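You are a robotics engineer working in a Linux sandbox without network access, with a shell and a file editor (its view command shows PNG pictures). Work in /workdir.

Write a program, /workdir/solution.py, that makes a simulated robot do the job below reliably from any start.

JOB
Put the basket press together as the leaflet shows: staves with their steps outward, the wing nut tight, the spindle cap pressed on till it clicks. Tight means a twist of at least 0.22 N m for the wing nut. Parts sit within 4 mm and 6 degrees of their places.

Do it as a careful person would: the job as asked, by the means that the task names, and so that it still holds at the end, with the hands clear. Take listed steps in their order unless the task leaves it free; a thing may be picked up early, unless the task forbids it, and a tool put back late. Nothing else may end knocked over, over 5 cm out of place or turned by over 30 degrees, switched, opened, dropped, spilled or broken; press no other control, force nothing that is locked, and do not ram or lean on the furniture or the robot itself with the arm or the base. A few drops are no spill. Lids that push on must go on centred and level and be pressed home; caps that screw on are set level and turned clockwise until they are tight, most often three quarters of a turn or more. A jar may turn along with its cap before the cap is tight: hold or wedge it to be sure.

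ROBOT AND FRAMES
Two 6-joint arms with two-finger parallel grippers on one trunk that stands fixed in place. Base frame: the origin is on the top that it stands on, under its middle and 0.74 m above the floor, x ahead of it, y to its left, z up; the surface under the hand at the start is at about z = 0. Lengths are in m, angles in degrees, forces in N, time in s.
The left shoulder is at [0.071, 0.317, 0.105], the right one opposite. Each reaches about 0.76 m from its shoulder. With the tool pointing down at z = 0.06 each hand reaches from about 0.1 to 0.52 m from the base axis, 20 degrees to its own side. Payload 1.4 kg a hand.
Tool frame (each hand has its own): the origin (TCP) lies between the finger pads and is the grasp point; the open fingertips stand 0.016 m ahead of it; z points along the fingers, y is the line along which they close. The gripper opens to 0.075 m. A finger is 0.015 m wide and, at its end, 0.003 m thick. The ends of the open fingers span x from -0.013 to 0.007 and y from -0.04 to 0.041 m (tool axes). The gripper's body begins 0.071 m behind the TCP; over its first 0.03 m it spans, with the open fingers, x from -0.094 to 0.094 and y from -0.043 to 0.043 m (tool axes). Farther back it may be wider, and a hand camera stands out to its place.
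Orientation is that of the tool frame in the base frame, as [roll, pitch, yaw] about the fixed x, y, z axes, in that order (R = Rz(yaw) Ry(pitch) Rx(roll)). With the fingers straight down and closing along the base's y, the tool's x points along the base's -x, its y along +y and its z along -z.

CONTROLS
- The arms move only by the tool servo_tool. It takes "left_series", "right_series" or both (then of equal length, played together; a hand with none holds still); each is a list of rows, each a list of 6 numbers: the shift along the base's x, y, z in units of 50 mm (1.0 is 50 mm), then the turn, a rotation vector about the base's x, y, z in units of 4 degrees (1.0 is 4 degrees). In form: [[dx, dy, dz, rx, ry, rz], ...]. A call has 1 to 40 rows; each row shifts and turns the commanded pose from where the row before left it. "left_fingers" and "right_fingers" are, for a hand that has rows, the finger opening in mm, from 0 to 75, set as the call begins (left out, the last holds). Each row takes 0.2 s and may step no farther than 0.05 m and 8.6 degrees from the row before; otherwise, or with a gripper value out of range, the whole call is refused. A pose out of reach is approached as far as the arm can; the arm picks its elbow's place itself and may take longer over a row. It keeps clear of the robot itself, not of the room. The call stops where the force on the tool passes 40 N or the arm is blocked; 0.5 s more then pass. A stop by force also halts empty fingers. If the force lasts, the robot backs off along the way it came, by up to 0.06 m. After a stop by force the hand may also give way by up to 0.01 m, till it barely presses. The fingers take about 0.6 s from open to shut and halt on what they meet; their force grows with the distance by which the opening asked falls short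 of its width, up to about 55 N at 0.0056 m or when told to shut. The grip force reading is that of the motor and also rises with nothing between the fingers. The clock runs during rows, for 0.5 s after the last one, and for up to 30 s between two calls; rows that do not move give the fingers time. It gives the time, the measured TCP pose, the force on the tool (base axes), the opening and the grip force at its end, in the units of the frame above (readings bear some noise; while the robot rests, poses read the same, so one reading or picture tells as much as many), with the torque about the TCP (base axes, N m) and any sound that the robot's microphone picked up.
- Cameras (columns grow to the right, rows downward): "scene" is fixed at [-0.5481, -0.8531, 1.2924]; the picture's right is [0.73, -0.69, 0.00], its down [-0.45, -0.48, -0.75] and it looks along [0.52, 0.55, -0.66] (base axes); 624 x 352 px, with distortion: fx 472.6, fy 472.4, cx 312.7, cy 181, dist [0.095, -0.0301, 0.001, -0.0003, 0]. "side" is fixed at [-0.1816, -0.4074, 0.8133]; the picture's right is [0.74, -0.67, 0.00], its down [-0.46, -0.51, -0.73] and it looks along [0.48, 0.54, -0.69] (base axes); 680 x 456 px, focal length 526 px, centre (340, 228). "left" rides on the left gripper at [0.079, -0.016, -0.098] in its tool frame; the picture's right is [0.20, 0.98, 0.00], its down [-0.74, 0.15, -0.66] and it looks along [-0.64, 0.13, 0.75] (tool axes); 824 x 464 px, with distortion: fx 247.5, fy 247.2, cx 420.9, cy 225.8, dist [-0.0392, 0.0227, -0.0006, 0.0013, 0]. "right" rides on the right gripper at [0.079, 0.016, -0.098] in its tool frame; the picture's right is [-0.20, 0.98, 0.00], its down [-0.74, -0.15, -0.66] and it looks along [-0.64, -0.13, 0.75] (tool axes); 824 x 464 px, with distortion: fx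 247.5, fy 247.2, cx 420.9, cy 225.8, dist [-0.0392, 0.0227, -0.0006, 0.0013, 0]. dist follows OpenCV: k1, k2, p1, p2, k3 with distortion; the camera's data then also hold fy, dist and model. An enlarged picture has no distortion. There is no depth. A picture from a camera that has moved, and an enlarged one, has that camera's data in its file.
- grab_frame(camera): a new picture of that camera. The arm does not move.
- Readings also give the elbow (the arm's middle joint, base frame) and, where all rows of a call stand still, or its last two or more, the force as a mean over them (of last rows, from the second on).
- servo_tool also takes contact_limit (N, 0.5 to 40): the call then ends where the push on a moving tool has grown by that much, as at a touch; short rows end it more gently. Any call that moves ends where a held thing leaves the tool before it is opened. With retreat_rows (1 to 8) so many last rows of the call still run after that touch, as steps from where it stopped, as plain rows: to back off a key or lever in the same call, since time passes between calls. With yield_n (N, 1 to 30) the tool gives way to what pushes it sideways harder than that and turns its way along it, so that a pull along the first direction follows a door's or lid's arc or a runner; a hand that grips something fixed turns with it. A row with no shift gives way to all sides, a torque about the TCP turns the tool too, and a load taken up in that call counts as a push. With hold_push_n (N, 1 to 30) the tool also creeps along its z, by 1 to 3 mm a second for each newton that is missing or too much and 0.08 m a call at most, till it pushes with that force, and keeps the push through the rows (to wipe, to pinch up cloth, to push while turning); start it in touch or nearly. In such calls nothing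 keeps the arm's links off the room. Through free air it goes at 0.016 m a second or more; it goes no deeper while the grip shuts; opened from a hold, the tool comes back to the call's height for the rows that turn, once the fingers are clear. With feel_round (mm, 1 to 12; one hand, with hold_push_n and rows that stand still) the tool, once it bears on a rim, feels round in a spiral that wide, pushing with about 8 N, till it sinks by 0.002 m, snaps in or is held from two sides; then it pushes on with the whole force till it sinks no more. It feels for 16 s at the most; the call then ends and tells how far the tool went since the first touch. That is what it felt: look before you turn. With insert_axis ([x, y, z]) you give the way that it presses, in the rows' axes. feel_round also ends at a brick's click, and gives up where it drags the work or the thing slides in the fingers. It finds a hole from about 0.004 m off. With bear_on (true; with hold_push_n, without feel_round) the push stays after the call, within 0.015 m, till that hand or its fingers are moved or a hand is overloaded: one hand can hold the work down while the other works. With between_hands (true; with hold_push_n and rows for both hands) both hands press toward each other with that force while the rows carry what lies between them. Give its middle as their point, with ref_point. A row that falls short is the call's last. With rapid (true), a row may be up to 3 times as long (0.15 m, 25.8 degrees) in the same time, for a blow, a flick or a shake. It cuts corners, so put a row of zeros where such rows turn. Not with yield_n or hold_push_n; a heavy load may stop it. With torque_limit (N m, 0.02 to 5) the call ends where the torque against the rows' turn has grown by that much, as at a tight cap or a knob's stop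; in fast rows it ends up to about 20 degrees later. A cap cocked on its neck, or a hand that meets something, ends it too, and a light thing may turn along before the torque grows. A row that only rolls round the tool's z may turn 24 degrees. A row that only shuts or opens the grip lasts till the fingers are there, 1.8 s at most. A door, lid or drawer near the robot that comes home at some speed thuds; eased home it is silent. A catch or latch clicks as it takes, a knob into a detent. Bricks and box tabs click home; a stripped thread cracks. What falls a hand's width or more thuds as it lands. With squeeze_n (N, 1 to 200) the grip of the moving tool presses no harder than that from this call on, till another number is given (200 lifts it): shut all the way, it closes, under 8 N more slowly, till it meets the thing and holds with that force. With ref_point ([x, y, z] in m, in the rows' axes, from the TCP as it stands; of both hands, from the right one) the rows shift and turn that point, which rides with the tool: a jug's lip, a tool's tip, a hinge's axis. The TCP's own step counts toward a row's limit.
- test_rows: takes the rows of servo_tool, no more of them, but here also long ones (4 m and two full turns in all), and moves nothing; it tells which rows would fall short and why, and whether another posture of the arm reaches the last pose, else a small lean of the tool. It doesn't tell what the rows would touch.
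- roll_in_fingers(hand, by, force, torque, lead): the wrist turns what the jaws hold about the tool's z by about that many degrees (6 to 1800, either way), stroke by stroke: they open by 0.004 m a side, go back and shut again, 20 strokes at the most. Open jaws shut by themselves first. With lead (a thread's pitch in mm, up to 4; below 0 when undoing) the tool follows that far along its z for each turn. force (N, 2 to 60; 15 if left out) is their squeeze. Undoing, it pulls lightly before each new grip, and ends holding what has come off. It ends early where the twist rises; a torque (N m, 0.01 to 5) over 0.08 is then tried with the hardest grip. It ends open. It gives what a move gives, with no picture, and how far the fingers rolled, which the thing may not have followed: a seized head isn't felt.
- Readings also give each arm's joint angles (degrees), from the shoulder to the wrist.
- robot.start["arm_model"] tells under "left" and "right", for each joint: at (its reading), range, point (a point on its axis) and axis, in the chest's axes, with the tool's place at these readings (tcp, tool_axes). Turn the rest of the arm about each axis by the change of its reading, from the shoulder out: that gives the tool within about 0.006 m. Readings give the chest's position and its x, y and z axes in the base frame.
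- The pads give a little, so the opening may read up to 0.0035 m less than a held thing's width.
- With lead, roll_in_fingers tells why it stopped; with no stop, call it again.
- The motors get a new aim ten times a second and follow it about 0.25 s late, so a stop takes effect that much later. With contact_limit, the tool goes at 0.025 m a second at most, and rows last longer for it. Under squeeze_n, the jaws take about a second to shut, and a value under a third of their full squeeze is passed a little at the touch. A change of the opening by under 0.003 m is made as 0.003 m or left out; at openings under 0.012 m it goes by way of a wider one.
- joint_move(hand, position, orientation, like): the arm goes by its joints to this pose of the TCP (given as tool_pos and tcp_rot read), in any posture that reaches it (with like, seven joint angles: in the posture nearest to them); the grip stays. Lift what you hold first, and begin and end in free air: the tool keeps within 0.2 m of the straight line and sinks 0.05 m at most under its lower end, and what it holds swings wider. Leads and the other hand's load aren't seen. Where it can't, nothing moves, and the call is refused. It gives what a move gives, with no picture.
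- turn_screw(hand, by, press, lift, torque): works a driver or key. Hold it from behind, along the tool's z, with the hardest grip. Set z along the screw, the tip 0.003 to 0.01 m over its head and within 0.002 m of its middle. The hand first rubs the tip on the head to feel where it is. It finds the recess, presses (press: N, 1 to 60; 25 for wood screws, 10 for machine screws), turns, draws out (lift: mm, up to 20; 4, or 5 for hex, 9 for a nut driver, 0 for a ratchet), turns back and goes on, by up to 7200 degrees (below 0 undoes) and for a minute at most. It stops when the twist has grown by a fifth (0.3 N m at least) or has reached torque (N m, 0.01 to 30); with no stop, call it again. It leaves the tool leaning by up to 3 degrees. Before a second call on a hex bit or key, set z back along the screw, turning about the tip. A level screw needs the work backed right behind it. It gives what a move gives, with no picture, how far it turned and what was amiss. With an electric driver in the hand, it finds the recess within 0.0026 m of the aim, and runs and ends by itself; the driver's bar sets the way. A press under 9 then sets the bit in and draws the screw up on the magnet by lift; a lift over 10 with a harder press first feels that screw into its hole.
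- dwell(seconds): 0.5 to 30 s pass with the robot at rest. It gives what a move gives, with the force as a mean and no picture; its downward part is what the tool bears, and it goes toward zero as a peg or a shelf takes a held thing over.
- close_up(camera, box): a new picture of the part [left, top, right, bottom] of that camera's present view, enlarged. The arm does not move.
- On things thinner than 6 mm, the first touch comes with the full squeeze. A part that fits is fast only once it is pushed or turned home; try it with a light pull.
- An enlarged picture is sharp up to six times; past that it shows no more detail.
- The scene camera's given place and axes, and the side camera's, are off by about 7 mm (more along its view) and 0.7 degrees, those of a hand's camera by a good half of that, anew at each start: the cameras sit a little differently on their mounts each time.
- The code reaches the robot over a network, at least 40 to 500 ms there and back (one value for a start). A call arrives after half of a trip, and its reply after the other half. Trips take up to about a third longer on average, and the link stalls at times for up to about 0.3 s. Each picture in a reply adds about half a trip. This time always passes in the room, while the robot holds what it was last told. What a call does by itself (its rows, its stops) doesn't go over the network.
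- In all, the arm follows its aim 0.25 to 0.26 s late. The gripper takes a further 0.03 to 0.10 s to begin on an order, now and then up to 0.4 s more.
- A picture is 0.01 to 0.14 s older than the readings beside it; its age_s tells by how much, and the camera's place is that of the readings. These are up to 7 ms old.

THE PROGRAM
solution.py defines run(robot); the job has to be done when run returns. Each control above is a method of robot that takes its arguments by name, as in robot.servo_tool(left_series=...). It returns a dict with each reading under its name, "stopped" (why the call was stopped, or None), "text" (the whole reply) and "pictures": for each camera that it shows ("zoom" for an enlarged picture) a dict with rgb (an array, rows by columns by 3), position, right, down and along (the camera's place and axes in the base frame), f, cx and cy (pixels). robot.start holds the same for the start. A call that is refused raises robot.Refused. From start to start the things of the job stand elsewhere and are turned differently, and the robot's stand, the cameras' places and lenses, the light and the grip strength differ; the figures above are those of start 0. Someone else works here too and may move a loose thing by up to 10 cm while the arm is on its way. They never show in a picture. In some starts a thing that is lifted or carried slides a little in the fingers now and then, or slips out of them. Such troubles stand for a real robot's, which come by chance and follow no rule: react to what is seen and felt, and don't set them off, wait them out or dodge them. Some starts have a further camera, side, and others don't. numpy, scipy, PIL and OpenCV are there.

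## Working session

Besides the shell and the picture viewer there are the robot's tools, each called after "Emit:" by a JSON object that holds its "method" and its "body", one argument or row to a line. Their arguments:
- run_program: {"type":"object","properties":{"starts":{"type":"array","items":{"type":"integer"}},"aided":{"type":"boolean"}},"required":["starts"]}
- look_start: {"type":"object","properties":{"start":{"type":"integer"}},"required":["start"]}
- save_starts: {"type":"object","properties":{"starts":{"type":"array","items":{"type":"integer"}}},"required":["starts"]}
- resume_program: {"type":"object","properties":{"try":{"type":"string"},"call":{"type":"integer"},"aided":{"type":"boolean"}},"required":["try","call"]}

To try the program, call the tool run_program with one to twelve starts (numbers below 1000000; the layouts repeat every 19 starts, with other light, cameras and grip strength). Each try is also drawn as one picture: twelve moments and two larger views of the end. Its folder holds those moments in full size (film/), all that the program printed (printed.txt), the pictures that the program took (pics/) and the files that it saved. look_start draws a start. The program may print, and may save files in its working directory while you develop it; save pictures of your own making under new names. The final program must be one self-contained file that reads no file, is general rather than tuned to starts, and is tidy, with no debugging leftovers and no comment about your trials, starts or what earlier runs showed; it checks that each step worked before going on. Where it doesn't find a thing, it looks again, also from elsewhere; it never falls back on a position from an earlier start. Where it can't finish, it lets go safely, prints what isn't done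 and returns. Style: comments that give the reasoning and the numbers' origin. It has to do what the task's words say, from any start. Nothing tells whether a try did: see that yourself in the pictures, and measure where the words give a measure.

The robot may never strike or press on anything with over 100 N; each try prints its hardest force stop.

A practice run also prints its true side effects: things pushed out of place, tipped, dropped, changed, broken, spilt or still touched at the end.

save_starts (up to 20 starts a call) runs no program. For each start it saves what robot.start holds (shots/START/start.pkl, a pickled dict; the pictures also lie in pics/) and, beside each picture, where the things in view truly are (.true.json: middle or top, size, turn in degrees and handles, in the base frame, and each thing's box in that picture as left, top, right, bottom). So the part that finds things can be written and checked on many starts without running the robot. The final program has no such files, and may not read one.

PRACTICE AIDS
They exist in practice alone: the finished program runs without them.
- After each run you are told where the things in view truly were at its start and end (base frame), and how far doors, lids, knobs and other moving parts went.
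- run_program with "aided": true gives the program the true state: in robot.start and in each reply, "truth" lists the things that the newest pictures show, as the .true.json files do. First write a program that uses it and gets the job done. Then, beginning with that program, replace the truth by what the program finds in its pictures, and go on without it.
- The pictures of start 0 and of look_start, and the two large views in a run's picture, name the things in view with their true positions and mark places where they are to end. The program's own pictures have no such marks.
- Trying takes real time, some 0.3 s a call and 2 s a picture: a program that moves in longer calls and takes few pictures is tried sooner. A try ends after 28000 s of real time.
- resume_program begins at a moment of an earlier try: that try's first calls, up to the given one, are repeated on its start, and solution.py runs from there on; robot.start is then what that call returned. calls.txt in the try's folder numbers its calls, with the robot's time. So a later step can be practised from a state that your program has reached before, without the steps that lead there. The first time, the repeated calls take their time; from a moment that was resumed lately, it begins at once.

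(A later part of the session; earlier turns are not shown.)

```bash
cd /workdir; cat src/b_parts* src/d_scene*
```

```text
# ---------------------------------------------------------------------------
# The kit and the hand. All sizes are in millimetres, measured in close-ups.
# Each part stands on z = 0 of its own frame, the way up that the leaflet shows.
# ---------------------------------------------------------------------------

DISH_FLOOR = 36.0
SOCKET_CIRCLE = 47.5
SOCKET_TOP = 52.0
THREAD_TOP = 166.0
SPINDLE_TOP = 190.0


def rectangle(x, y, z):
    return np.array([(x, y, z), (-x, y, z), (-x, -y, z), (x, -y, z)])


def dish_shape(sockets=8):
    """The dish with its spindle and sockets."""
    press = Shape()
    press.lathe([(90, 35.2), (90, 50), (85.8, 50)])
    press.arc(85.8, DISH_FLOOR)
    press.tube(85.8, 90, 35.2, 50)
    press.tube(0, 90, 35.2, DISH_FLOOR)
    socket = Shape()
    socket.box((-7.25, 7.25), (-14.35, 14.35), (DISH_FLOOR, SOCKET_TOP))
    socket.lines(rectangle(3.95, 11.05, SOCKET_TOP), True)
    for k in range(sockets):
        press.add(socket, rot_z(45 * k) @ shift(SOCKET_CIRCLE * MM))
    for r, z0, z1 in ((6, DISH_FLOOR, THREAD_TOP), (4.5, THREAD_TOP, SPINDLE_TOP - 1)):
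        press.cones.append(np.array([r, z0, r, z1]) * MM)
        press.tube(0, r, z0, z1)
    press.arc(3.5, SPINDLE_TOP)
    return press


def feet_shape():
    """The three feet, and the spout, which points along -x."""
    feet, foot = Shape(), Shape()
    for z in (0, 4.7):
        foot.lines([(92, 10.9, z), (111, 10.9, z), (111, -10.9, z), (92, -10.9, z)])
    foot.box((60, 111), (-10.9, 10.9), (0, 4.7), False)
    foot.box((60, 88), (-10.9, 10.9), (0, 35), False)
    for k in range(3):
        feet.add(foot, rot_z(120 * k))
    feet.box((-112, -88), (-8, 8), (15, 44), False)
    return feet


def press_shape():
    press = dish_shape()
    press.add(feet_shape(), np.eye(4))
    return press


def plate_shape(r, thickness, hub, height, mouth):
    plate = Shape()
    plate.lathe([(r, 0), (r, thickness)])
    plate.lathe([(hub, thickness), (hub, height), (mouth, height)])
    plate.tube(6.7, r, 0, thickness)
    plate.tube(6.7, hub, 0, height)
    return plate


def hoop_shape(inner, outer, reach):
    """A band with a lug at either end of its x axis."""
    hoop, lug = Shape(), Shape()
    hoop.lathe([(outer, 0), (outer, 13.8), (inner, 13.8)])
    hoop.arc(inner, 0)
    hoop.tube(inner, outer, 0, 13.8)
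    for z in (0, 13.8):
        lug.lines([(outer, 4.9, z), (reach, 4.9, z), (reach, -4.9, z), (outer, -4.9, z)])
    for y in (-4.9, 4.9):
        lug.lines([(reach, y, 0), (reach, y, 13.8)])
    lug.box((outer - 1, reach), (-4.9, 4.9), (0, 13.8), False)
    for yaw in (0, 180):
        hoop.add(lug, rot_z(yaw))
    return hoop


def ring_shape(r, height, bore):
    ring = Shape()
    ring.lathe([(r, 0), (r, height), (bore, height)])
    ring.tube(bore, r, 0, height)
    return ring


def nut_shape():
    """The wings lie along x."""
    nut, wing = ring_shape(12.5, 15.8, 6.5), Shape()
    outline = [(11.4, 1), (28, 8.3), (28.6, 24.2), (16.6, 24), (11.1, 15.8)]
    wing.prism(*([(x, y, z) for x, z in outline] for y in (-3.4, 3.4)))
    for yaw in (0, 180):
        nut.add(wing, rot_z(yaw))
    return nut


def cap_shape():
    cap = Shape()
    cap.lathe([(9, 0), (9, 15.7), (6, 21)])
    cap.tube(0, 9, 0, 15.7)
    cap.tube(0, 6, 0, 21)
    return cap


def stave_shape():
    """The origin is under the tenon; the steps face +x and curve about the spindle."""
    stave, half, back = Shape(), 15.5, 43.5 - SOCKET_CIRCLE
    profile = [(49, 95), (52.1, 89), (52.1, 68), (55.1, 68), (56.5, 66.3), (56.5, 32), (60, 32), (60, 16.4)]

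    def front(r, y, z):
        return math.sqrt(r * r - y * y) - SOCKET_CIRCLE, y, z

    for r, z in profile:
        stave.arc(r, z, (-SOCKET_CIRCLE, 0), math.asin(half / r))
    for y in (-half, half):
        stave.lines([(back, y, 16.4), (back, y, 95)] + [front(r, y, z) for r, z in profile], True)
    for z in (16.4, 95):
        stave.lines([(back, -half, z), (back, half, z)])
    for step in (profile[:2], profile[3:5], profile[6:7]):
        levels = step + [(step[-1][0], 16.4)]
        stave.solid([front(r, y, z) for r, z in levels for y in np.linspace(-half, half, 5)]
                    + [(back, y, z) for _, z in levels for y in (-half, half)])
    stave.box((-4, 4), (-11, 11), (1.4, 16.4))
    stave.solid([(x, y, z) for z, inset in ((0, 1.5), (1.4, 0)) for x in (inset - 4, 4 - inset)
                 for y in (inset - 11, 11 - inset)])
    return stave


# The staves come in two rows in their rack, steps outward, leaning that way as far as the slots let them.
SLOTS = np.array([rot_z(side) @ shift(33.1 * MM, y * MM, 6 * MM) @ rot_y(1.2)
                  for side in (90, -90) for y in (-93, -31, 31, 93)])


def rack_shape(slots=()):
    """The rack, with staves in these slots."""
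    rack = Shape()
    rack.box((-115, 115), (-52, 52), (0, 20))
    for slot in slots:
        rack.add(stave_shape(), slot)
    for slot in () if len(slots) else SLOTS:
        rack.lines(apply(upright(slot), rectangle(4.25, 11.65, 14) * MM) / MM, True)
    return rack


# The leaflet is an A3 card that faces -x and leans back by 30 degrees. Its title and drawings,
# as ovals: the middle across and up the card, the half width and height, and how dark they are.
DRAWINGS = [(97, 288, 106, 9, 0.6), (150, 221, 33, 21, 1), (52, 209, 46, 24, 0.5), (-55, 222, 22, 27, 0.6),
            (-155, 220, 23, 22, 0.5), (150, 131, 24, 27, 0.6), (47, 129, 23, 24, 0.45), (-50, 111, 35, 14, 0.35),
            (-52, 139, 11, 11, 0.7), (-153, 141, 15, 11, 1), (-155, 106, 32, 12, 0.3), (152, 18, 20, 12, 0.4),
            (20, 45, 28, 32, 1), (-129, 47, 27, 29, 1)]


def leaflet_shape():
    """The card and its prop, with 5 mm to spare."""
    leaflet = Shape()
    leaflet.prism(*([(-5, y, 0), (148, y, 266), (170, y, 0)] for y in (-216, 216)), False)
    return leaflet


# Sections through a finger with the grip shut: z, inner y, outer y, and the x of its rear edge.
# The pad toes in by 3.4 degrees; the front edge, turned to the camera, runs straight at x = 5.5.
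BLADE = [(15, -0.4, 2.8, -7.5), (-11.7, 1.2, 7.7, -30), (-35, 2.6, 17, -54), (-50, 3.5, 24, -91),
         (-66, 3.5, 24, -91)]
# The fingertips touch the table this far ahead of the TCP, a little before the blade that shows.
TIP = 18.5


def finger_shape(side):
    finger = Shape()
    mirror = np.array([1, side, 1])
    finger.lines(mirror * [(5.4, 3.16, -45), (5.46, -0.37, 14.5), (5.46, 2.8, 14.5),
                           (5.33, 7.65, -11.7), (5.8, 20, -42)])
    for pair in zip(BLADE, BLADE[1:]):
        finger.solid([mirror * (x, y, z) for z, inner, outer, rear in pair
                      for x in (5.4, rear) for y in (inner, outer)])
    return finger


def palm_shape():
    palm = Shape()
    palm.box((-91, 6), (-41, 41), (-86, -61), False)
    palm.box((-70, -12), (-29, 29), (-165, -86), False)
    return palm


FINGERS = {side: finger_shape(side) for side in (-1, 1)}
PALM = palm_shape()


def patch(corners, spacing):
    """Points spread over a four-sided patch, from millimetres to metres."""
    a, b, c, d = np.asarray(corners, float)
    u, v = (np.linspace(0, 1, 2 + int(max(np.linalg.norm(p - q), np.linalg.norm(r - s)) / spacing))
            for p, q, r, s in ((a, b, d, c), (a, d, b, c)))
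    u, v = (k.reshape(-1, 1) for k in np.meshgrid(u, v))
    return ((1 - v) * (a + u * (b - a)) + v * (d + u * (c - d))) * MM


def bunches(points, size=24):
    """Points split into close-lying bunches of equal size."""
    if len(points) <= size:
        return [np.resize(points, (size, 3))]
    points = points[np.argsort(points[:, np.ptp(points, axis=0).argmax()])]
    return bunches(points[:len(points) // 2], size) + bunches(points[len(points) // 2:], size)


@functools.cache
def hand_skin(opening, camera_side):
    """Bunches of points on the hand, in the tool frame, to keep it off things. The opening is in mm."""
    points, blade = [], [(TIP, *BLADE[0][1:]), *BLADE[1:]]
    for side in (-1, 1):
        for (z0, in0, out0, rear0), (z1, in1, out1, rear1), spacing in zip(blade, blade[1:], (7, 11, 16, 24)):
            for y0, y1 in ((in0, in1), (out0, out1)):
                face = np.array([(6, y0, z0), (rear0, y0, z0), (rear1, y1, z1), (6, y1, z1)])
                points.append(patch((face + [0, opening / 2, 0]) * [1, side, 1], spacing))
    for z, spacing in ((-61, 11), (-86, 30)):
        points.append(patch([(6, -41, z), (-91, -41, z), (-91, 41, z), (6, 41, z)], spacing))
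    # The camera's housing and the strut that carries it.
    y0, y1 = camera_side * 16 - 15, camera_side * 16 + 15
    outline = [(-10, -112), (70, -104), (88, -90), (102, -107), (85, -123)]
    for (x0, z0), (x1, z1) in zip(outline, outline[1:]):
        points.append(patch([(x0, y0, z0), (x1, y0, z1), (x1, y1, z1), (x0, y1, z0)], 12))
    return np.array(bunches(np.unique(np.vstack(points).round(5), axis=0)))


# ---------------------------------------------------------------------------
# The table: what stands on it, and ways for the arms between these things.
# ---------------------------------------------------------------------------

class Thing:
    """Something on the table. Its pose is None while it is not known."""

    def __init__(self, name, shape, T=None, period=0, falls=()):
        self.name, self.shape, self.T = name, shape, T
        self.period = period    # degrees after which it looks the same; 0 if it is round
        self.falls = falls      # the turns that take it to the other ways it can lie
        self.corners = np.vstack(shape.blocks)
        self.low, self.high = self.corners.min(0), self.corners.max(0)
        self.centre, self.radius = (self.low + self.high) / 2, (self.high - self.low).max() / 2
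        self.skin = np.array(bunches(np.vstack([shape.points[::4], self.corners])))

    def outline(self, T=None):
        return apply(self.T if T is None else T, self.corners)

    def middle(self, T=None):
        return apply(self.T if T is None else T, self.centre)

    def turns(self):
        """The turns about its own axis that make no difference."""
        return np.array([rot_z(a) for a in np.arange(0, 360, self.period or 12)])

    def attitudes(self, step, fallen=False):
        """The ways it can rest on the table over the origin, at headings so many degrees apart."""
        found = []
        for R in (np.eye(4), *self.falls) if fallen else (np.eye(4),):
            rest = shift(*-self.middle(R)[:2], -self.outline(R)[:, 2].min()) @ R
            period = self.period if abs(R[2, 2]) > 0.99 else 360
            found += [rot_z(a) @ rest for a in np.arange(0, period or 1, step)]
        return np.array(found)


def grid(x, y, pitch):
    """Points of the table top, in rows."""
    u, v = np.meshgrid(np.arange(*x, pitch), np.arange(*y, pitch), indexing="ij")
    return np.stack([u, v, 0 * u], axis=-1)


def parked(arm, bearing=None):
    """Drawn back over its stand with the hand high, by default turned away from the other arm."""
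    return np.array([30 * np.sign(arm.linkage.foot[1]) if bearing is None else bearing, -25, 80, 88, 0, 0]) * DEG


class Scene:
    # Clearances beyond this are all alike.
    PLENTY = 0.03

    def __init__(self, robot):
        self.robot = robot
        self.random = np.random.default_rng(0)
        self.left, self.right = self.arms = Arm(robot, "left"), Arm(robot, "right")
        stand, mast = Shape(), Shape()
        stand.tube(0, 42, 0, 110)
        stand.box((-36, 36), (-100, 100), (0, 6), False)
        mast.tube(0, 50, 0, 900)
        self.things = [Thing("arm stand", stand, shift(*arm.linkage.foot[:2])) for arm in self.arms]
        self.things.append(Thing("camera mast", mast, shift()))
        # The hands stay above this height while anything on the table is unaccounted for.
        self.floor = 0.0
        # Postures in which something went wrong, as pairs of an arm and its joint angles.
        self.shunned = []
        self.press = self.rack = self.beyond = None
        self.clicked = False

    def other(self, arm):
        return self.left if arm is self.right else self.right

    def placed(self, *but):
        return [thing for thing in self.things if thing.T is not None and thing not in but]

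    def clearance(self, arm, q, opening=None, skip=(), planning=False):
        """For each set of joint angles, the least distance from the arm and its load to anything.

        For planning, the hand counts as empty and the other arm as parked.
        """
        q, load, other = np.atleast_2d(q), None if planning else arm.held, self.other(arm)
        skin = hand_skin(round((opening or arm.opening) / MM), np.sign(arm.mount[1, 3]))
        # The fingertips are meant to come close to the table.
        tips = (np.linalg.norm(skin[..., ::2], axis=2) < 0.022) * 0.008
        if load:
            skin = np.vstack([skin, apply(load[1], load[0].skin)])
            tips = np.vstack([tips, np.zeros(load[0].skin.shape[:2])])
        tool, (balls, radii) = arm.frames(q)[-1], arm.balls(q)
        heights = tool[:, 2, :3] @ skin.reshape(-1, 3).T + tool[:, 2, 3:] + tips.ravel()
        least = np.minimum(heights.min(1), (balls[:, 3:13, 2] - radii[3:13]).min(1))
        least = np.minimum(least - self.floor, self.PLENTY)
        # Balls around the bunches tell which of them need a closer look.
        middles = skin.mean(1)
        padding = np.r_[np.linalg.norm(skin - middles[:, None], axis=2).max(1), radii[3:13] + 0.01]
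        middles = np.concatenate([middles @ tool[:, :3, :3].transpose(0, 2, 1) + tool[:, None, :3, 3],
                                  balls[:, 3:13]], axis=1)
        for thing in self.placed(*skip):
            to_thing = inverse(thing.T)
            local = apply(to_thing, middles)
            row, k = np.nonzero(np.maximum(thing.low - local, local - thing.high).max(2) - padding < least[:, None])
            if len(row):
                bound = thing.shape.distance(local[row, k]) - padding[k]
                np.minimum.at(least, row, bound + np.where(k < len(skin), 2 * padding[k], 0))
                close = (bound < least[row]) & (k < len(skin))
                T = to_thing @ tool[row[close]]
                points = skin[k[close]] @ T[:, :3, :3].transpose(0, 2, 1) + T[:, None, :3, 3]
                np.minimum.at(least, row[close], thing.shape.distance(points.reshape(-1, 3)).reshape(-1, 24).min(1))
        others, sizes = other.balls(parked(other) if planning else other.q)
        apart = np.linalg.norm(balls[:, :, None] - others, axis=3) - radii[:, None] - sizes
        folded = np.linalg.norm(balls[:, 13:, None] - balls[:, None, :5], axis=3) - radii[13:, None] - radii[:5]
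        # The robot's own guard steps in early between the arms; the balls are roomy within one.
        return np.minimum(least, np.minimum(apart.min((1, 2)) - 0.01, folded.min((1, 2)) + 0.01))

    def waypoints(self, arm, ends, scatter, count):
        """Postures to try between two ends: raised over the straight way, or drawn back."""
        share = self.random.choice([0, 0, 0.25, 0.5, 0.75, 1, 1], count)
        tools = arm.frames(ends)[-1]
        raised = []
        for t in share:
            T = moved(blend(*tools, t), self.random.normal(0, scatter, 6) * [0.15, 0.15, 0, 0.5, 0.5, 1])
            T[2, 3] += self.random.uniform(0.01, 0.2)
            raised.append(moved(T, np.r_[0, 0, 0, unit(np.cross(T[:3, 3] - arm.linkage.foot, UP))
                                         * self.random.uniform(0, 0.6)]))
        back = ends[0] + share[:, None] * (ends[1] - ends[0])
        back[:, 1:] += self.random.uniform(0.1, 1, (count, 1)) * (parked(arm) - back)[:, 1:]
        nodes = np.vstack([arm.solve(raised), back + self.random.normal(0, scatter / 2, back.shape)])
        nodes = nodes[arm.room(nodes) > 2]
        return nodes[self.clearance(arm, nodes) > 0.022]

    def route(self, arm, goal):
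        """Joint angles by way of which the arm gets to the goal without touching anything."""
        ends = np.array([arm.q, goal])
        at_ends = self.clearance(arm, ends)

        def free(legs):
            paths = [np.linspace(a, b, 4 + int(np.abs(b - a).max() / (2.5 * DEG))) for a, b in legs]
            if not paths:
                return np.zeros(0, bool)
            q = np.vstack(paths)
            # Underway the arm strays by up to a centimetre; near either end it goes slowly.
            needed = np.minimum((at_ends - 3 * MM + 0.03 * cdist(q, ends)).min(1), 0.018)
            firsts = np.cumsum([0] + [len(path) for path in paths[:-1]])
            return np.logical_and.reduceat(self.clearance(arm, q) >= needed, firsts)

        if free([ends])[0] and arm.allows(ends[1:]):
            return ends[1:]
        for scatter, count in ((0.1, 25), (0.15, 60), (0.25, 120), (0.4, 200)):
            nodes = self.waypoints(arm, ends, scatter, count)
            early = nodes[free([(ends[0], node) for node in nodes])]
            late = nodes[free([(node, ends[1]) for node in nodes])]
            lengths = cdist(early, ends[:1]) + cdist(early, late) + cdist(ends[1:], late)
            legs = [(early[k // len(late)], late[k % len(late)]) for k in np.argsort(lengths, None)[:count]]
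            legs += [(node, node) for node in early if (node == late).all(1).any()]
            for leg in [leg for leg, good in zip(legs, free(legs)) if good][:3]:
                if arm.allows(np.vstack([leg, goal])):
                    return np.vstack([leg, goal])
        raise Trouble(f"the {arm.hand} arm finds no free way")

    def travel(self, arm, goal, **options):
        stopped = arm.glide(self.route(arm, goal), **options)
        if stopped:
            raise Trouble(f"the {arm.hand} arm was stopped on its way: {stopped}")

    def park(self, arm, bearing=None):
        if np.abs(parked(arm, bearing) - arm.q).max() > 5 * DEG:
            self.travel(arm, parked(arm, bearing))

    def way_out(self, arm, T, straight=0.0, opening=None):
        """Poses from T that go straight up so far, and then by the best slant into the open.

        On the slant the hand may tip about its load's foot, to keep within its range.
        """
        way = [shift(z=h) @ T for h in np.linspace(0, straight, 1 + math.ceil(straight / (4 * MM)))]
        slants = [UP] + [(math.cos(a), math.sin(a), z) for a in np.arange(12) * 30 * DEG for z in (0.2, 1.5)]
        reaches = np.arange(16) * 7 * MM
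        rays = np.tile(way[-1], (len(slants), len(reaches), 1, 1))
        rays[..., :3, 3] += unit(slants)[:, None] * reaches[:, None]
        rays = arm.eased(rays.reshape(-1, 4, 4), arm.held[1][:3, 3] if arm.held else np.zeros(3))
        q = arm.solve(rays)
        clear, reached = np.full(len(q), -1.0), arm.room(q) > 0
        clear[reached] = self.clearance(arm, q[reached], opening)
        clear = clear.reshape(len(slants), -1)
        # The best slant ends in the open, is short, and nowhere comes closer than at its start.
        worth = np.minimum(clear, 0.024) + 4 * np.minimum.accumulate(clear, 1) - 0.05 * reaches
        worth[0] += 0.001
        best, count = np.unravel_index(worth.argmax(), worth.shape)
        return way + list(rays.reshape(*clear.shape, 4, 4)[best, 1:count + 1])

    def viewpoints(self, arm, target, distances, heights=(35, 88), count=12000, most=250):
        """Free postures that show the target clear of the fingers, from these distances and
        heights (degrees over the table)."""
        draw = lambda *limits: self.random.uniform(*limits, count)
        rays = spins(2, draw(0, 2 * math.pi)) @ spins(1, (90 + draw(*heights)) * DEG)
        # The fingers fill the picture's middle, so the target goes 14 to 30 degrees above that.
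        cameras = rays @ spins(2, draw(0, 2 * math.pi)) @ spins(1, draw(-25, 25) * DEG) \
            @ spins(0, draw(-30, -20) * DEG)
        cameras[:, :3, 3] = target - rays[:, :3, 2] * draw(*distances)[:, None]
        q = arm.solve(cameras @ inverse(arm.mount))
        q = q[(arm.room(q) > 3) & (np.abs(q[:, 4]) < 50 * DEG)][:most]
        return q[self.clearance(arm, q) > 0.022]

    def view(self, arm, picture, hand=None, fitted=(), hidden=()):
        """A hand's picture with the items to fit, and all else that may stand in front of them."""
        hand = hand or Link(arm.T)
        others = [Item(thing.shape, Link(thing.T), fitted=False, margin=1.5 * MM)
                  for thing in self.placed(*hidden)]
        return View(picture, [hand, Link(arm.mount)], [*fitted, *arm.hand_items(hand), *others])
```

```bash
cd /workdir; cat src/c_arm*
```

```text
# ---------------------------------------------------------------------------
# The arms.
# ---------------------------------------------------------------------------

# How far each joint's command must lead before it overcomes its friction. The elbow's
# sign is set against its neighbours' so that shaking all joints hardly tilts the tool.
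STICTION = np.array([0.45, 0.55, -0.7, 0.65, 0.45, 0.6]) * DEG
# The joints' springs, in N m to the radian.
STIFFNESS = np.array([80, 80, 80, 10, 10, 10])
# A shake that dies away, in units of that, leaves every joint at its command.
FADE = np.linspace(2.0, 0.3, 12)


def spins(axis, angles):
    """Turns about one coordinate axis, as a stack of poses."""
    i, j = (axis + 1) % 3, (axis + 2) % 3
    T = np.tile(np.eye(4), (len(angles), 1, 1))
    T[:, i, i] = T[:, j, j] = np.cos(angles)
    T[:, j, i], T[:, i, j] = np.sin(angles), -np.sin(angles)
    return T


def tool_reading(reply, hand):
    R = Rotation.from_euler("xyz", reply[hand + "_tcp_rot"], degrees=True).as_matrix()
    return pose(R, reply[hand + "_tool_pos"])


def camera_pose(picture):
    axes = np.array([picture["right"], picture["down"], picture["along"]]).T
    return pose(Rotation.from_matrix(axes).as_matrix(), picture["position"])


class Linkage:
    """An arm's geometry, taken from the robot's own model.

    Joint angles are in radians: bearing, shoulder, elbow and wrist pitch (each 0 when in line,
    with the arm straight up), the wrist's sideways lean and the roll. All methods take stacks.
    """

    AXES = (2, 1, 1, 1, 0, 2)

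    def __init__(self, start, hand):
        model, used = start["arm_model"][hand], [0, 1, 3, 4, 5, 6]
        chest = pose(np.array(start["chest axes"]).T, start["chest position"])
        point = apply(chest, model["point"])[used]
        axis = np.array(model["axis"])[used] @ chest[:3, :3].T
        tool = chest @ pose(np.array(model["tool_axes"]).T, model["tcp"])
        meet = point[4] + axis[4] * ((point[5] - point[4]) @ axis[4])
        self.foot = np.r_[point[0, :2], point[1, 2]]
        self.out, *self.lengths = np.linalg.norm(np.diff([self.foot, *point[1:4], meet], axis=0), axis=1)
        self.tcp = -apply(inverse(tool), meet)
        at = self.solve(tool[None])
        sense = [F[0, :3, k] @ a for F, k, a in zip(self.frames(at), self.AXES, axis)]
        travel = (np.array(model["range"]) - np.array(model["at"])[:, None])[used] * DEG
        self.limits = np.sort(at.T + np.sign(sense)[:, None] * travel, axis=1).T
        # With the elbow nearly straight, the least error in reach swings it a long way.
        self.limits[0, 2] = max(self.limits[0, 2], 20 * DEG)

    def frames(self, q):
        """The pose of each joint, then of the tool."""
        before = [shift(*self.foot), shift(self.out), *(shift(z=d) for d in self.lengths), np.eye(4)]
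        frames = [np.eye(4)]
        for step, axis, angles in zip(before, self.AXES, q.T):
            frames.append(frames[-1] @ step @ spins(axis, angles))
        return frames[1:] + [frames[-1] @ shift(*self.tcp)]

    def solve(self, T):
        """The joint angles, elbow up, for tool poses; not a number where out of reach."""
        upper, fore, wrist = self.lengths
        meet = T[:, :3, 3] - T[:, :3, :3] @ self.tcp - self.foot
        bearing = np.arctan2(meet[:, 1], meet[:, 0])
        R = spins(2, -bearing) @ T
        pitch = np.arctan2(R[:, 0, 2], R[:, 2, 2]) % (2 * math.pi)
        r = np.hypot(meet[:, 0], meet[:, 1]) - self.out - wrist * np.sin(pitch)
        z = meet[:, 2] - wrist * np.cos(pitch)
        cosine = (r * r + z * z - upper ** 2 - fore ** 2) / (2 * upper * fore)
        # The margin lets a noisy reading of a straight arm through.
        elbow = np.where(np.abs(cosine) < 1.02, np.arccos(np.clip(cosine, -1, 1)), np.nan)
        shoulder = np.arctan2(r, z) - np.arctan2(fore * np.sin(elbow), upper + fore * np.cos(elbow))
        return np.c_[bearing, shoulder, elbow, pitch - shoulder - elbow,
                     -np.arcsin(np.clip(R[:, 1, 2], -1, 1)), np.arctan2(R[:, 1, 0], R[:, 1, 1])]


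class Arm:
    """One arm with its hand and camera. Poses and angles are the true ones, not those read.

    The readings differ from the truth by an offset and a sag in each joint and by how the whole
    arm stands. These errors are fitted to the camera's sightings of the press.
    """

    # Their likely sizes: joint offsets, sag for each metre of overhang, then a shift and a turn
    # of the whole arm, and of the tool on its wrist.
    DOUBT = np.r_[np.array([0.7, 0.7, 0.7, 3, 3, 3, 2, 2, 4, 6]) * DEG,
                  np.array([30, 30, 10]) * MM, np.array([0.5, 0.5, 5]) * DEG,
                  np.array([1, 1, 2]) * MM, np.array([0.3, 0.3, 0.1]) * DEG]

    def __init__(self, robot, hand):
        self.robot, self.hand = robot, hand
        self.linkage = Linkage(robot.start, hand)
        self.errors = np.zeros(len(self.DOUBT))
        self.sightings = []
        self.lens = robot.start["pictures"][hand]
        self.mount = inverse(tool_reading(robot.start, hand)) @ camera_pose(self.lens)
        self.held = None        # the part in the hand, and its pose in the tool frame
        self.heard = ""         # the sounds during this arm's moves
        self.take_readings(robot.start)
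        self.command = self.reading

    # -- The model ----------------------------------------------------------

    def bend(self, q):
        """True angles less read ones."""
        frames = self.linkage.frames(q)
        mass = (frames[5] @ shift(z=0.07))[:, :3, 3]
        bend = np.tile(self.errors[:6], (len(q), 1))
        for j in range(1, 5):
            overhang = np.cross(UP, mass - frames[j][:, :3, 3])
            bend[:, j] += self.errors[5 + j] * (overhang * frames[j][:, :3, Linkage.AXES[j]]).sum(1)
        return bend

    def ends(self):
        """What the errors add before the first joint and after the last."""
        foot = shift(*self.linkage.foot)
        return moved(foot, self.errors[10:16]) @ inverse(foot), moved(np.eye(4), self.errors[16:])

    def frames(self, q):
        before, after = self.ends()
        frames = [before @ F for F in self.linkage.frames(np.atleast_2d(q))]
        return frames[:6] + [frames[6] @ after]

    def solve(self, T):
        before, after = self.ends()
        return self.linkage.solve(inverse(before) @ np.reshape(T, (-1, 4, 4)) @ inverse(after))

    def guard(self, readings):
        """How far the hand is from where the robot's own guard would stop it: near the arm's foot,
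        or with the camera near the upper arm. These zones are as test_rows tells them, to some 5 mm."""
        frames = self.linkage.frames(readings)
        spots = np.array([(-22, 0, -48), (-42, 0, -55), (-61, 0, -62), (80, 17 * np.sign(self.mount[1, 3]), -116)])
        spots = spots * MM @ frames[6][:, :3, :3].transpose(0, 2, 1) + frames[6][:, None, :3, 3]
        outside = np.maximum(np.abs(spots - self.linkage.foot * (1, 1, 0)) - (0.004, 0.07, 0.037), 0)
        off_foot = (np.linalg.norm(outside, axis=2) - (0.089, 0.089, 0.089, 0.056)).min(1)
        x, y, z = ((spots[:, 3] - frames[1][:, :3, 3])[:, None] @ frames[1][:, :3, :3])[:, 0].T
        return np.minimum(off_foot, np.linalg.norm([x, y, np.minimum(z, 0)], axis=0) - 0.064)

    def room(self, q):
        """Degrees to the nearest joint limit, by the true and by the read angles, or to the guard."""
        (low, high), readings = self.linkage.limits, q - self.bend(q)
        room = np.min([np.minimum(a - low, high - a).min(1) for a in (q, readings)], axis=0) / DEG
        return np.nan_to_num(np.minimum(room, 2 + self.guard(readings) / (3 * MM)), nan=-90)

    def true_angles(self, reading):
        reading = np.atleast_2d(reading)
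        return reading + self.bend(reading + self.errors[:6])

    @property
    def q(self):
        return self.true_angles(self.reading)[0]

    @property
    def T(self):
        return self.frames(self.q)[-1][0]

    @property
    def aim(self):
        """The pose that the arm would take if nothing held it back."""
        return self.frames(self.true_angles(self.command))[-1][0]

    def learn(self):
        """Fit the errors to the sightings: pairs of read angles and the tool's pose as seen."""
        readings, seen = map(np.array, zip(*self.sightings))

        def misfit(scaled):
            self.errors = scaled * self.DOUBT
            model = self.frames(self.true_angles(readings))[-1]
            turns = Rotation.from_matrix(seen[:, :3, :3] @ model[:, :3, :3].transpose(0, 2, 1))
            # Play in the gears leaves each sighting some 0.5 mm and 0.12 degrees off.
            return np.r_[(seen - model)[:, :3, 3].ravel() / (0.5 * MM),
                         turns.as_rotvec().ravel() / (0.12 * DEG), scaled]

        misfit(least_squares(misfit, self.errors / self.DOUBT, loss="soft_l1", f_scale=2).x)

    # -- Moving -------------------------------------------------------------

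    def take_readings(self, reply):
        self.reading = self.linkage.solve(tool_reading(reply, self.hand)[None])[0]
        self.opening = reply[self.hand + "_gripper_width"]
        self.force = np.array(reply[self.hand + "_force"])
        self.torque = np.array(reply[self.hand + "_ft_torque"])
        self.reply = reply

    def rows(self, commands):
        """The robot's rows, in its units of 50 mm and 4 degrees, that lead through these commands."""
        poses = self.linkage.frames(np.vstack([self.command, commands]))[-1]
        return np.array([gap(A, B) / ([0.05] * 3 + [4 * DEG] * 3) for A, B in zip(poses, poses[1:])])

    def play(self, path, shake=0.0, fingers=None, **options):
        """Go through these joint angles, one to a row. Tells why it stopped early, if it did."""
        path = np.atleast_2d(path)
        swing = shake * (-1.0) ** np.arange(len(path))
        commands = path - self.bend(path) + swing[:, None] * STICTION
        # A row may step 50 mm and 8.6 degrees; longer steps are split.
        sizes = (np.linalg.norm(self.rows(commands).reshape(-1, 2, 3), axis=2) / (0.9, 2)).max(1)
        commands = np.vstack([np.linspace(a, b, int(size) + 2)[1:]
                              for a, b, size in zip([self.command, *commands], commands, sizes)])
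        if fingers is not None:
            options[self.hand + "_fingers"] = min(fingers / MM, 75)
        for first in range(0, len(commands), 40):
            options[self.hand + "_series"] = self.rows(commands[first:first + 40]).tolist()
            try:
                self.take_readings(self.robot.servo_tool(**options))
            except self.robot.Refused as refusal:
                raise Trouble(f"the {self.hand} arm's move was refused: {refusal}") from refusal
            self.command = commands[first:first + 40][-1]
            self.heard += "".join(line for line in self.reply["text"].splitlines() if line.startswith("heard"))
            stopped = self.reply["stopped"] or ("out of reach" in self.reply["text"] and "out of reach")
            if stopped:
                self.command = self.reading
                if self.held and "left the tool" in stopped:
                    raise Trouble(f"the {self.held[0].name} slipped in the fingers")
                return stopped
        return None

    def paced(self, corners, pace):
        """Joint angles by way of these corners. Given how many steps of 4 cm or 7 degrees that
        way takes, the function pace gives the length of each row, in any unit."""
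        corners = np.vstack([self.true_angles(self.command), corners])
        path = np.vstack([np.linspace(a, b, 25) for a, b in zip(corners, corners[1:])])
        tool = self.frames(path)[-1]
        swing = Rotation.from_matrix(tool[1:, :3, :3] @ tool[:-1, :3, :3].transpose(0, 2, 1)).magnitude()
        swing = np.maximum(swing, np.abs(np.diff(path, axis=0)).max(1))
        stride = np.linalg.norm(np.diff(tool[:, :3, 3], axis=0), axis=1)
        steps = np.r_[0, np.cumsum(np.maximum(stride / 0.04, swing / (7 * DEG)))]
        along = np.cumsum(pace(steps[-1]))
        return np.array([np.interp(along / along[-1] * steps[-1], steps, angles) for angles in path.T]).T

    def allows(self, corners):
        """Whether the robot's own guard lets the arm pass by way of these joint angles."""
        # The test overlooks a shortfall of 3 mm in each row, so the rows have to be long.
        path = self.paced(corners, lambda steps: np.ones(min(int(1.5 * steps) + 1, 40)))
        try:
            reply = self.robot.test_rows(**{self.hand + "_series": self.rows(path - self.bend(path)).tolist()})
        except self.robot.Refused:
            return False
        return "fall short" not in reply["text"]

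    def glide(self, corners, **options):
        """Go through free air by way of these joint angles, easing in and out, and slower with a load."""
        def pace(steps):
            rows = np.arange(int(steps * (1.5 if self.held else 1)) + 4)
            return np.minimum(np.minimum(rows, rows[::-1]) + 1, 4)

        stopped = self.play(self.paced(corners, pace), **options)
        # In free air only friction parts a joint from its command; anything more is sag or drift.
        self.command = self.reading + np.clip(self.command - self.reading, -np.abs(STICTION), np.abs(STICTION))
        return stopped

    def follow(self, poses, shake=0.0, **options):
        path = self.solve(poses)
        if self.room(path).min() < -2:
            raise Trouble(f"the {self.hand} arm cannot reach along its path")
        return self.play(path, shake, **options)

    def line(self, T, stride=5 * MM):
        """Poses that lead straight to T, by at most this stride and 3 degrees to a row."""
        start = self.aim
        step = gap(start, T)
        count = 1 + int(max(np.linalg.norm(step[:3]) / stride, np.linalg.norm(step[3:]) / (3 * DEG)))
        return [blend(start, T, (k + 1) / count) for k in range(count)]

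    def settle(self, T, within=MM, way=()):
        """Bring the tool to pose T in free air, from close by or along a way of poses.

        Tells what kept it from getting there, if anything did.
        """
        foot, before = self.held[1] if self.held else np.eye(4), np.inf
        for attempt in range(4):
            stopped = self.follow([*way] + [T] * (len(FADE) + 1), np.r_[np.ones(len(way)), FADE, 0])
            miss, way = gap(self.T @ foot, T @ foot), ()
            miss = np.linalg.norm(miss[:3]) + 0.03 * np.linalg.norm(miss[3:])
            # A miss that a correction does not shrink means contact; more would only press harder.
            if stopped or miss > max(0.8 * before, within + 3 * MM):
                return stopped or "something holds it back"
            # The shake shows where the command really leads, give or take 0.6 mm each time.
            self.command, before = self.command + (self.reading - self.command) / (1 + attempt / 2), miss
            if miss < within:
                break
        return None

    def grip(self, opening, **options):
        """Set the fingers and give them a second."""
        self.play(np.repeat(self.true_angles(self.command), 5, axis=0), fingers=opening, **options)

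    def eased(self, poses, pivot):
        """These tool poses, each tipped outward as far as the wrist's range needs.

        The pivot is a point in the tool frame.
        """
        points = poses[:, :3, :3] @ pivot + poses[:, :3, 3]
        axes = unit(np.cross(points - self.linkage.foot, UP))
        poses, tipped = poses.copy(), poses.copy()
        room = self.room(self.solve(poses))
        for _ in range(30):
            if room.min() >= 2:
                break
            tipped[:, :3, :3] = Rotation.from_rotvec(axes * 1.5 * DEG).as_matrix() @ tipped[:, :3, :3]
            tipped[:, :3, 3] = points - tipped[:, :3, :3] @ pivot
            now = self.room(self.solve(tipped))
            better = (room < 2) & (now > room)
            poses[better], room[better] = tipped[better], now[better]
        return poses

    def press(self, poses, force, shake):
        """Follow these poses with the load's foot bearing down with this force (N).

        Each joint leads by just what its spring needs. A command that simply lay deeper would
        fold the soft wrist, and tip the load and slide it aside.
        """
        frames = self.frames(self.q)
        foot = (frames[-1][0] @ self.held[1])[:3, 3]
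        torques = [np.cross(F[0, :3, k], foot - F[0, :3, 3]) @ -UP for F, k in zip(frames, Linkage.AXES)]
        return self.play(self.solve(poses) + np.reshape(force, (-1, 1)) * torques / STIFFNESS, shake)

    # -- Looking ------------------------------------------------------------

    def picture(self, points=None, margin=8 * MM):
        """A picture from the hand: the whole view, or a close-up that takes in these points."""
        if points is None:
            return self.robot.grab_frame(camera=self.hand)["pictures"][self.hand]
        view = View(self.lens, [Link(self.T @ self.mount)])
        around = np.vstack([np.eye(3), -np.eye(3)]) * margin
        at = np.clip(view.project((np.asarray(points)[:, None] + around).reshape(-1, 3)), 0, view.size)
        # Past six times a close-up shows no more.
        half = view.size / 2 * np.clip((np.ptp(at, axis=0) / view.size).max(), 1 / 6, 0.99)
        middle = np.clip((at.min(0) + at.max(0)) / 2, half, view.size - half)
        box = [int(k) for k in (*(middle - half), *(middle + half))]
        return self.robot.close_up(camera=self.hand, box=box)["pictures"]["zoom"]

    def hand_items(self, link):
        """The hand's own parts, which hide things from a camera."""
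        fingers = [Item(FINGERS[side], link, Link(shift(y=side * self.opening / 2)), fitted=False,
                        margin=1.5 * MM) for side in (-1, 1)]
        return fingers + [Item(PALM, link, fitted=False, margin=3 * MM)]

    def calibrate_mount(self):
        """Find where the camera sits on the hand, from the fingers' edges at two openings."""
        at = self.mount[:3, 3]
        # The camera's given place is off by some 3 mm and 0.3 degrees along each axis.
        slip = Link(np.eye(4), (3, 3, 3, 0.3, 0.3, 0.3))
        chain, views = [Link(shift(*at)), slip, Link(shift(*-at) @ self.mount)], []
        for opening in (0.045, 0.075):
            self.grip(opening)
            items = [Item(FINGERS[side], Link(shift(y=side * self.opening / 2))) for side in (-1, 1)]
            frame = [(0.005, y * (opening / 2 + 0.02), z) for y in (-1, 1) for z in (-0.04, 0.02)]
            views.append(View(self.picture(apply(self.T, frame)), chain, items))
        starts = [shift(*d) for d in np.vstack([np.zeros(3), np.eye(3), -np.eye(3)]) * 4 * MM]
        if best_fit(views, slip, starts, (3, 2, 1, 0.5, 0.25)).score() < 0.45:
            return False
        self.mount = chain_pose(chain)
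        return True

    # -- The room that it takes ---------------------------------------------

    def balls(self, q):
        """Balls around the upper arm (5), forearm, wrist and hand: middles and radii."""
        frames = self.frames(q)
        upper, fore, wrist = self.linkage.lengths
        spots = ([(1, (0, 0, upper * t), 0.045) for t in np.linspace(0, 1, 5)]
                 + [(2, (-0.02, 0, fore * t), 0.045) for t in np.linspace(0.2, 1, 5)]
                 + [(3, (0, 0, wrist), 0.04), (3, (-0.045, 0, wrist + 0.01), 0.042), (5, (0, 0, 0.04), 0.036),
                    (6, (-0.041, 0, -0.08), 0.07), (6, (-0.015, 0, -0.02), 0.055),
                    (6, (0.035, 0, -0.115), 0.025), (6, self.mount[:3, 3] + (0.007, 0, -0.008), 0.022)])
        middles = np.stack([(frames[k] @ np.r_[at, 1])[:, :3] for k, at, _ in spots], axis=1)
        return middles, np.array([radius for _, _, radius in spots])
```

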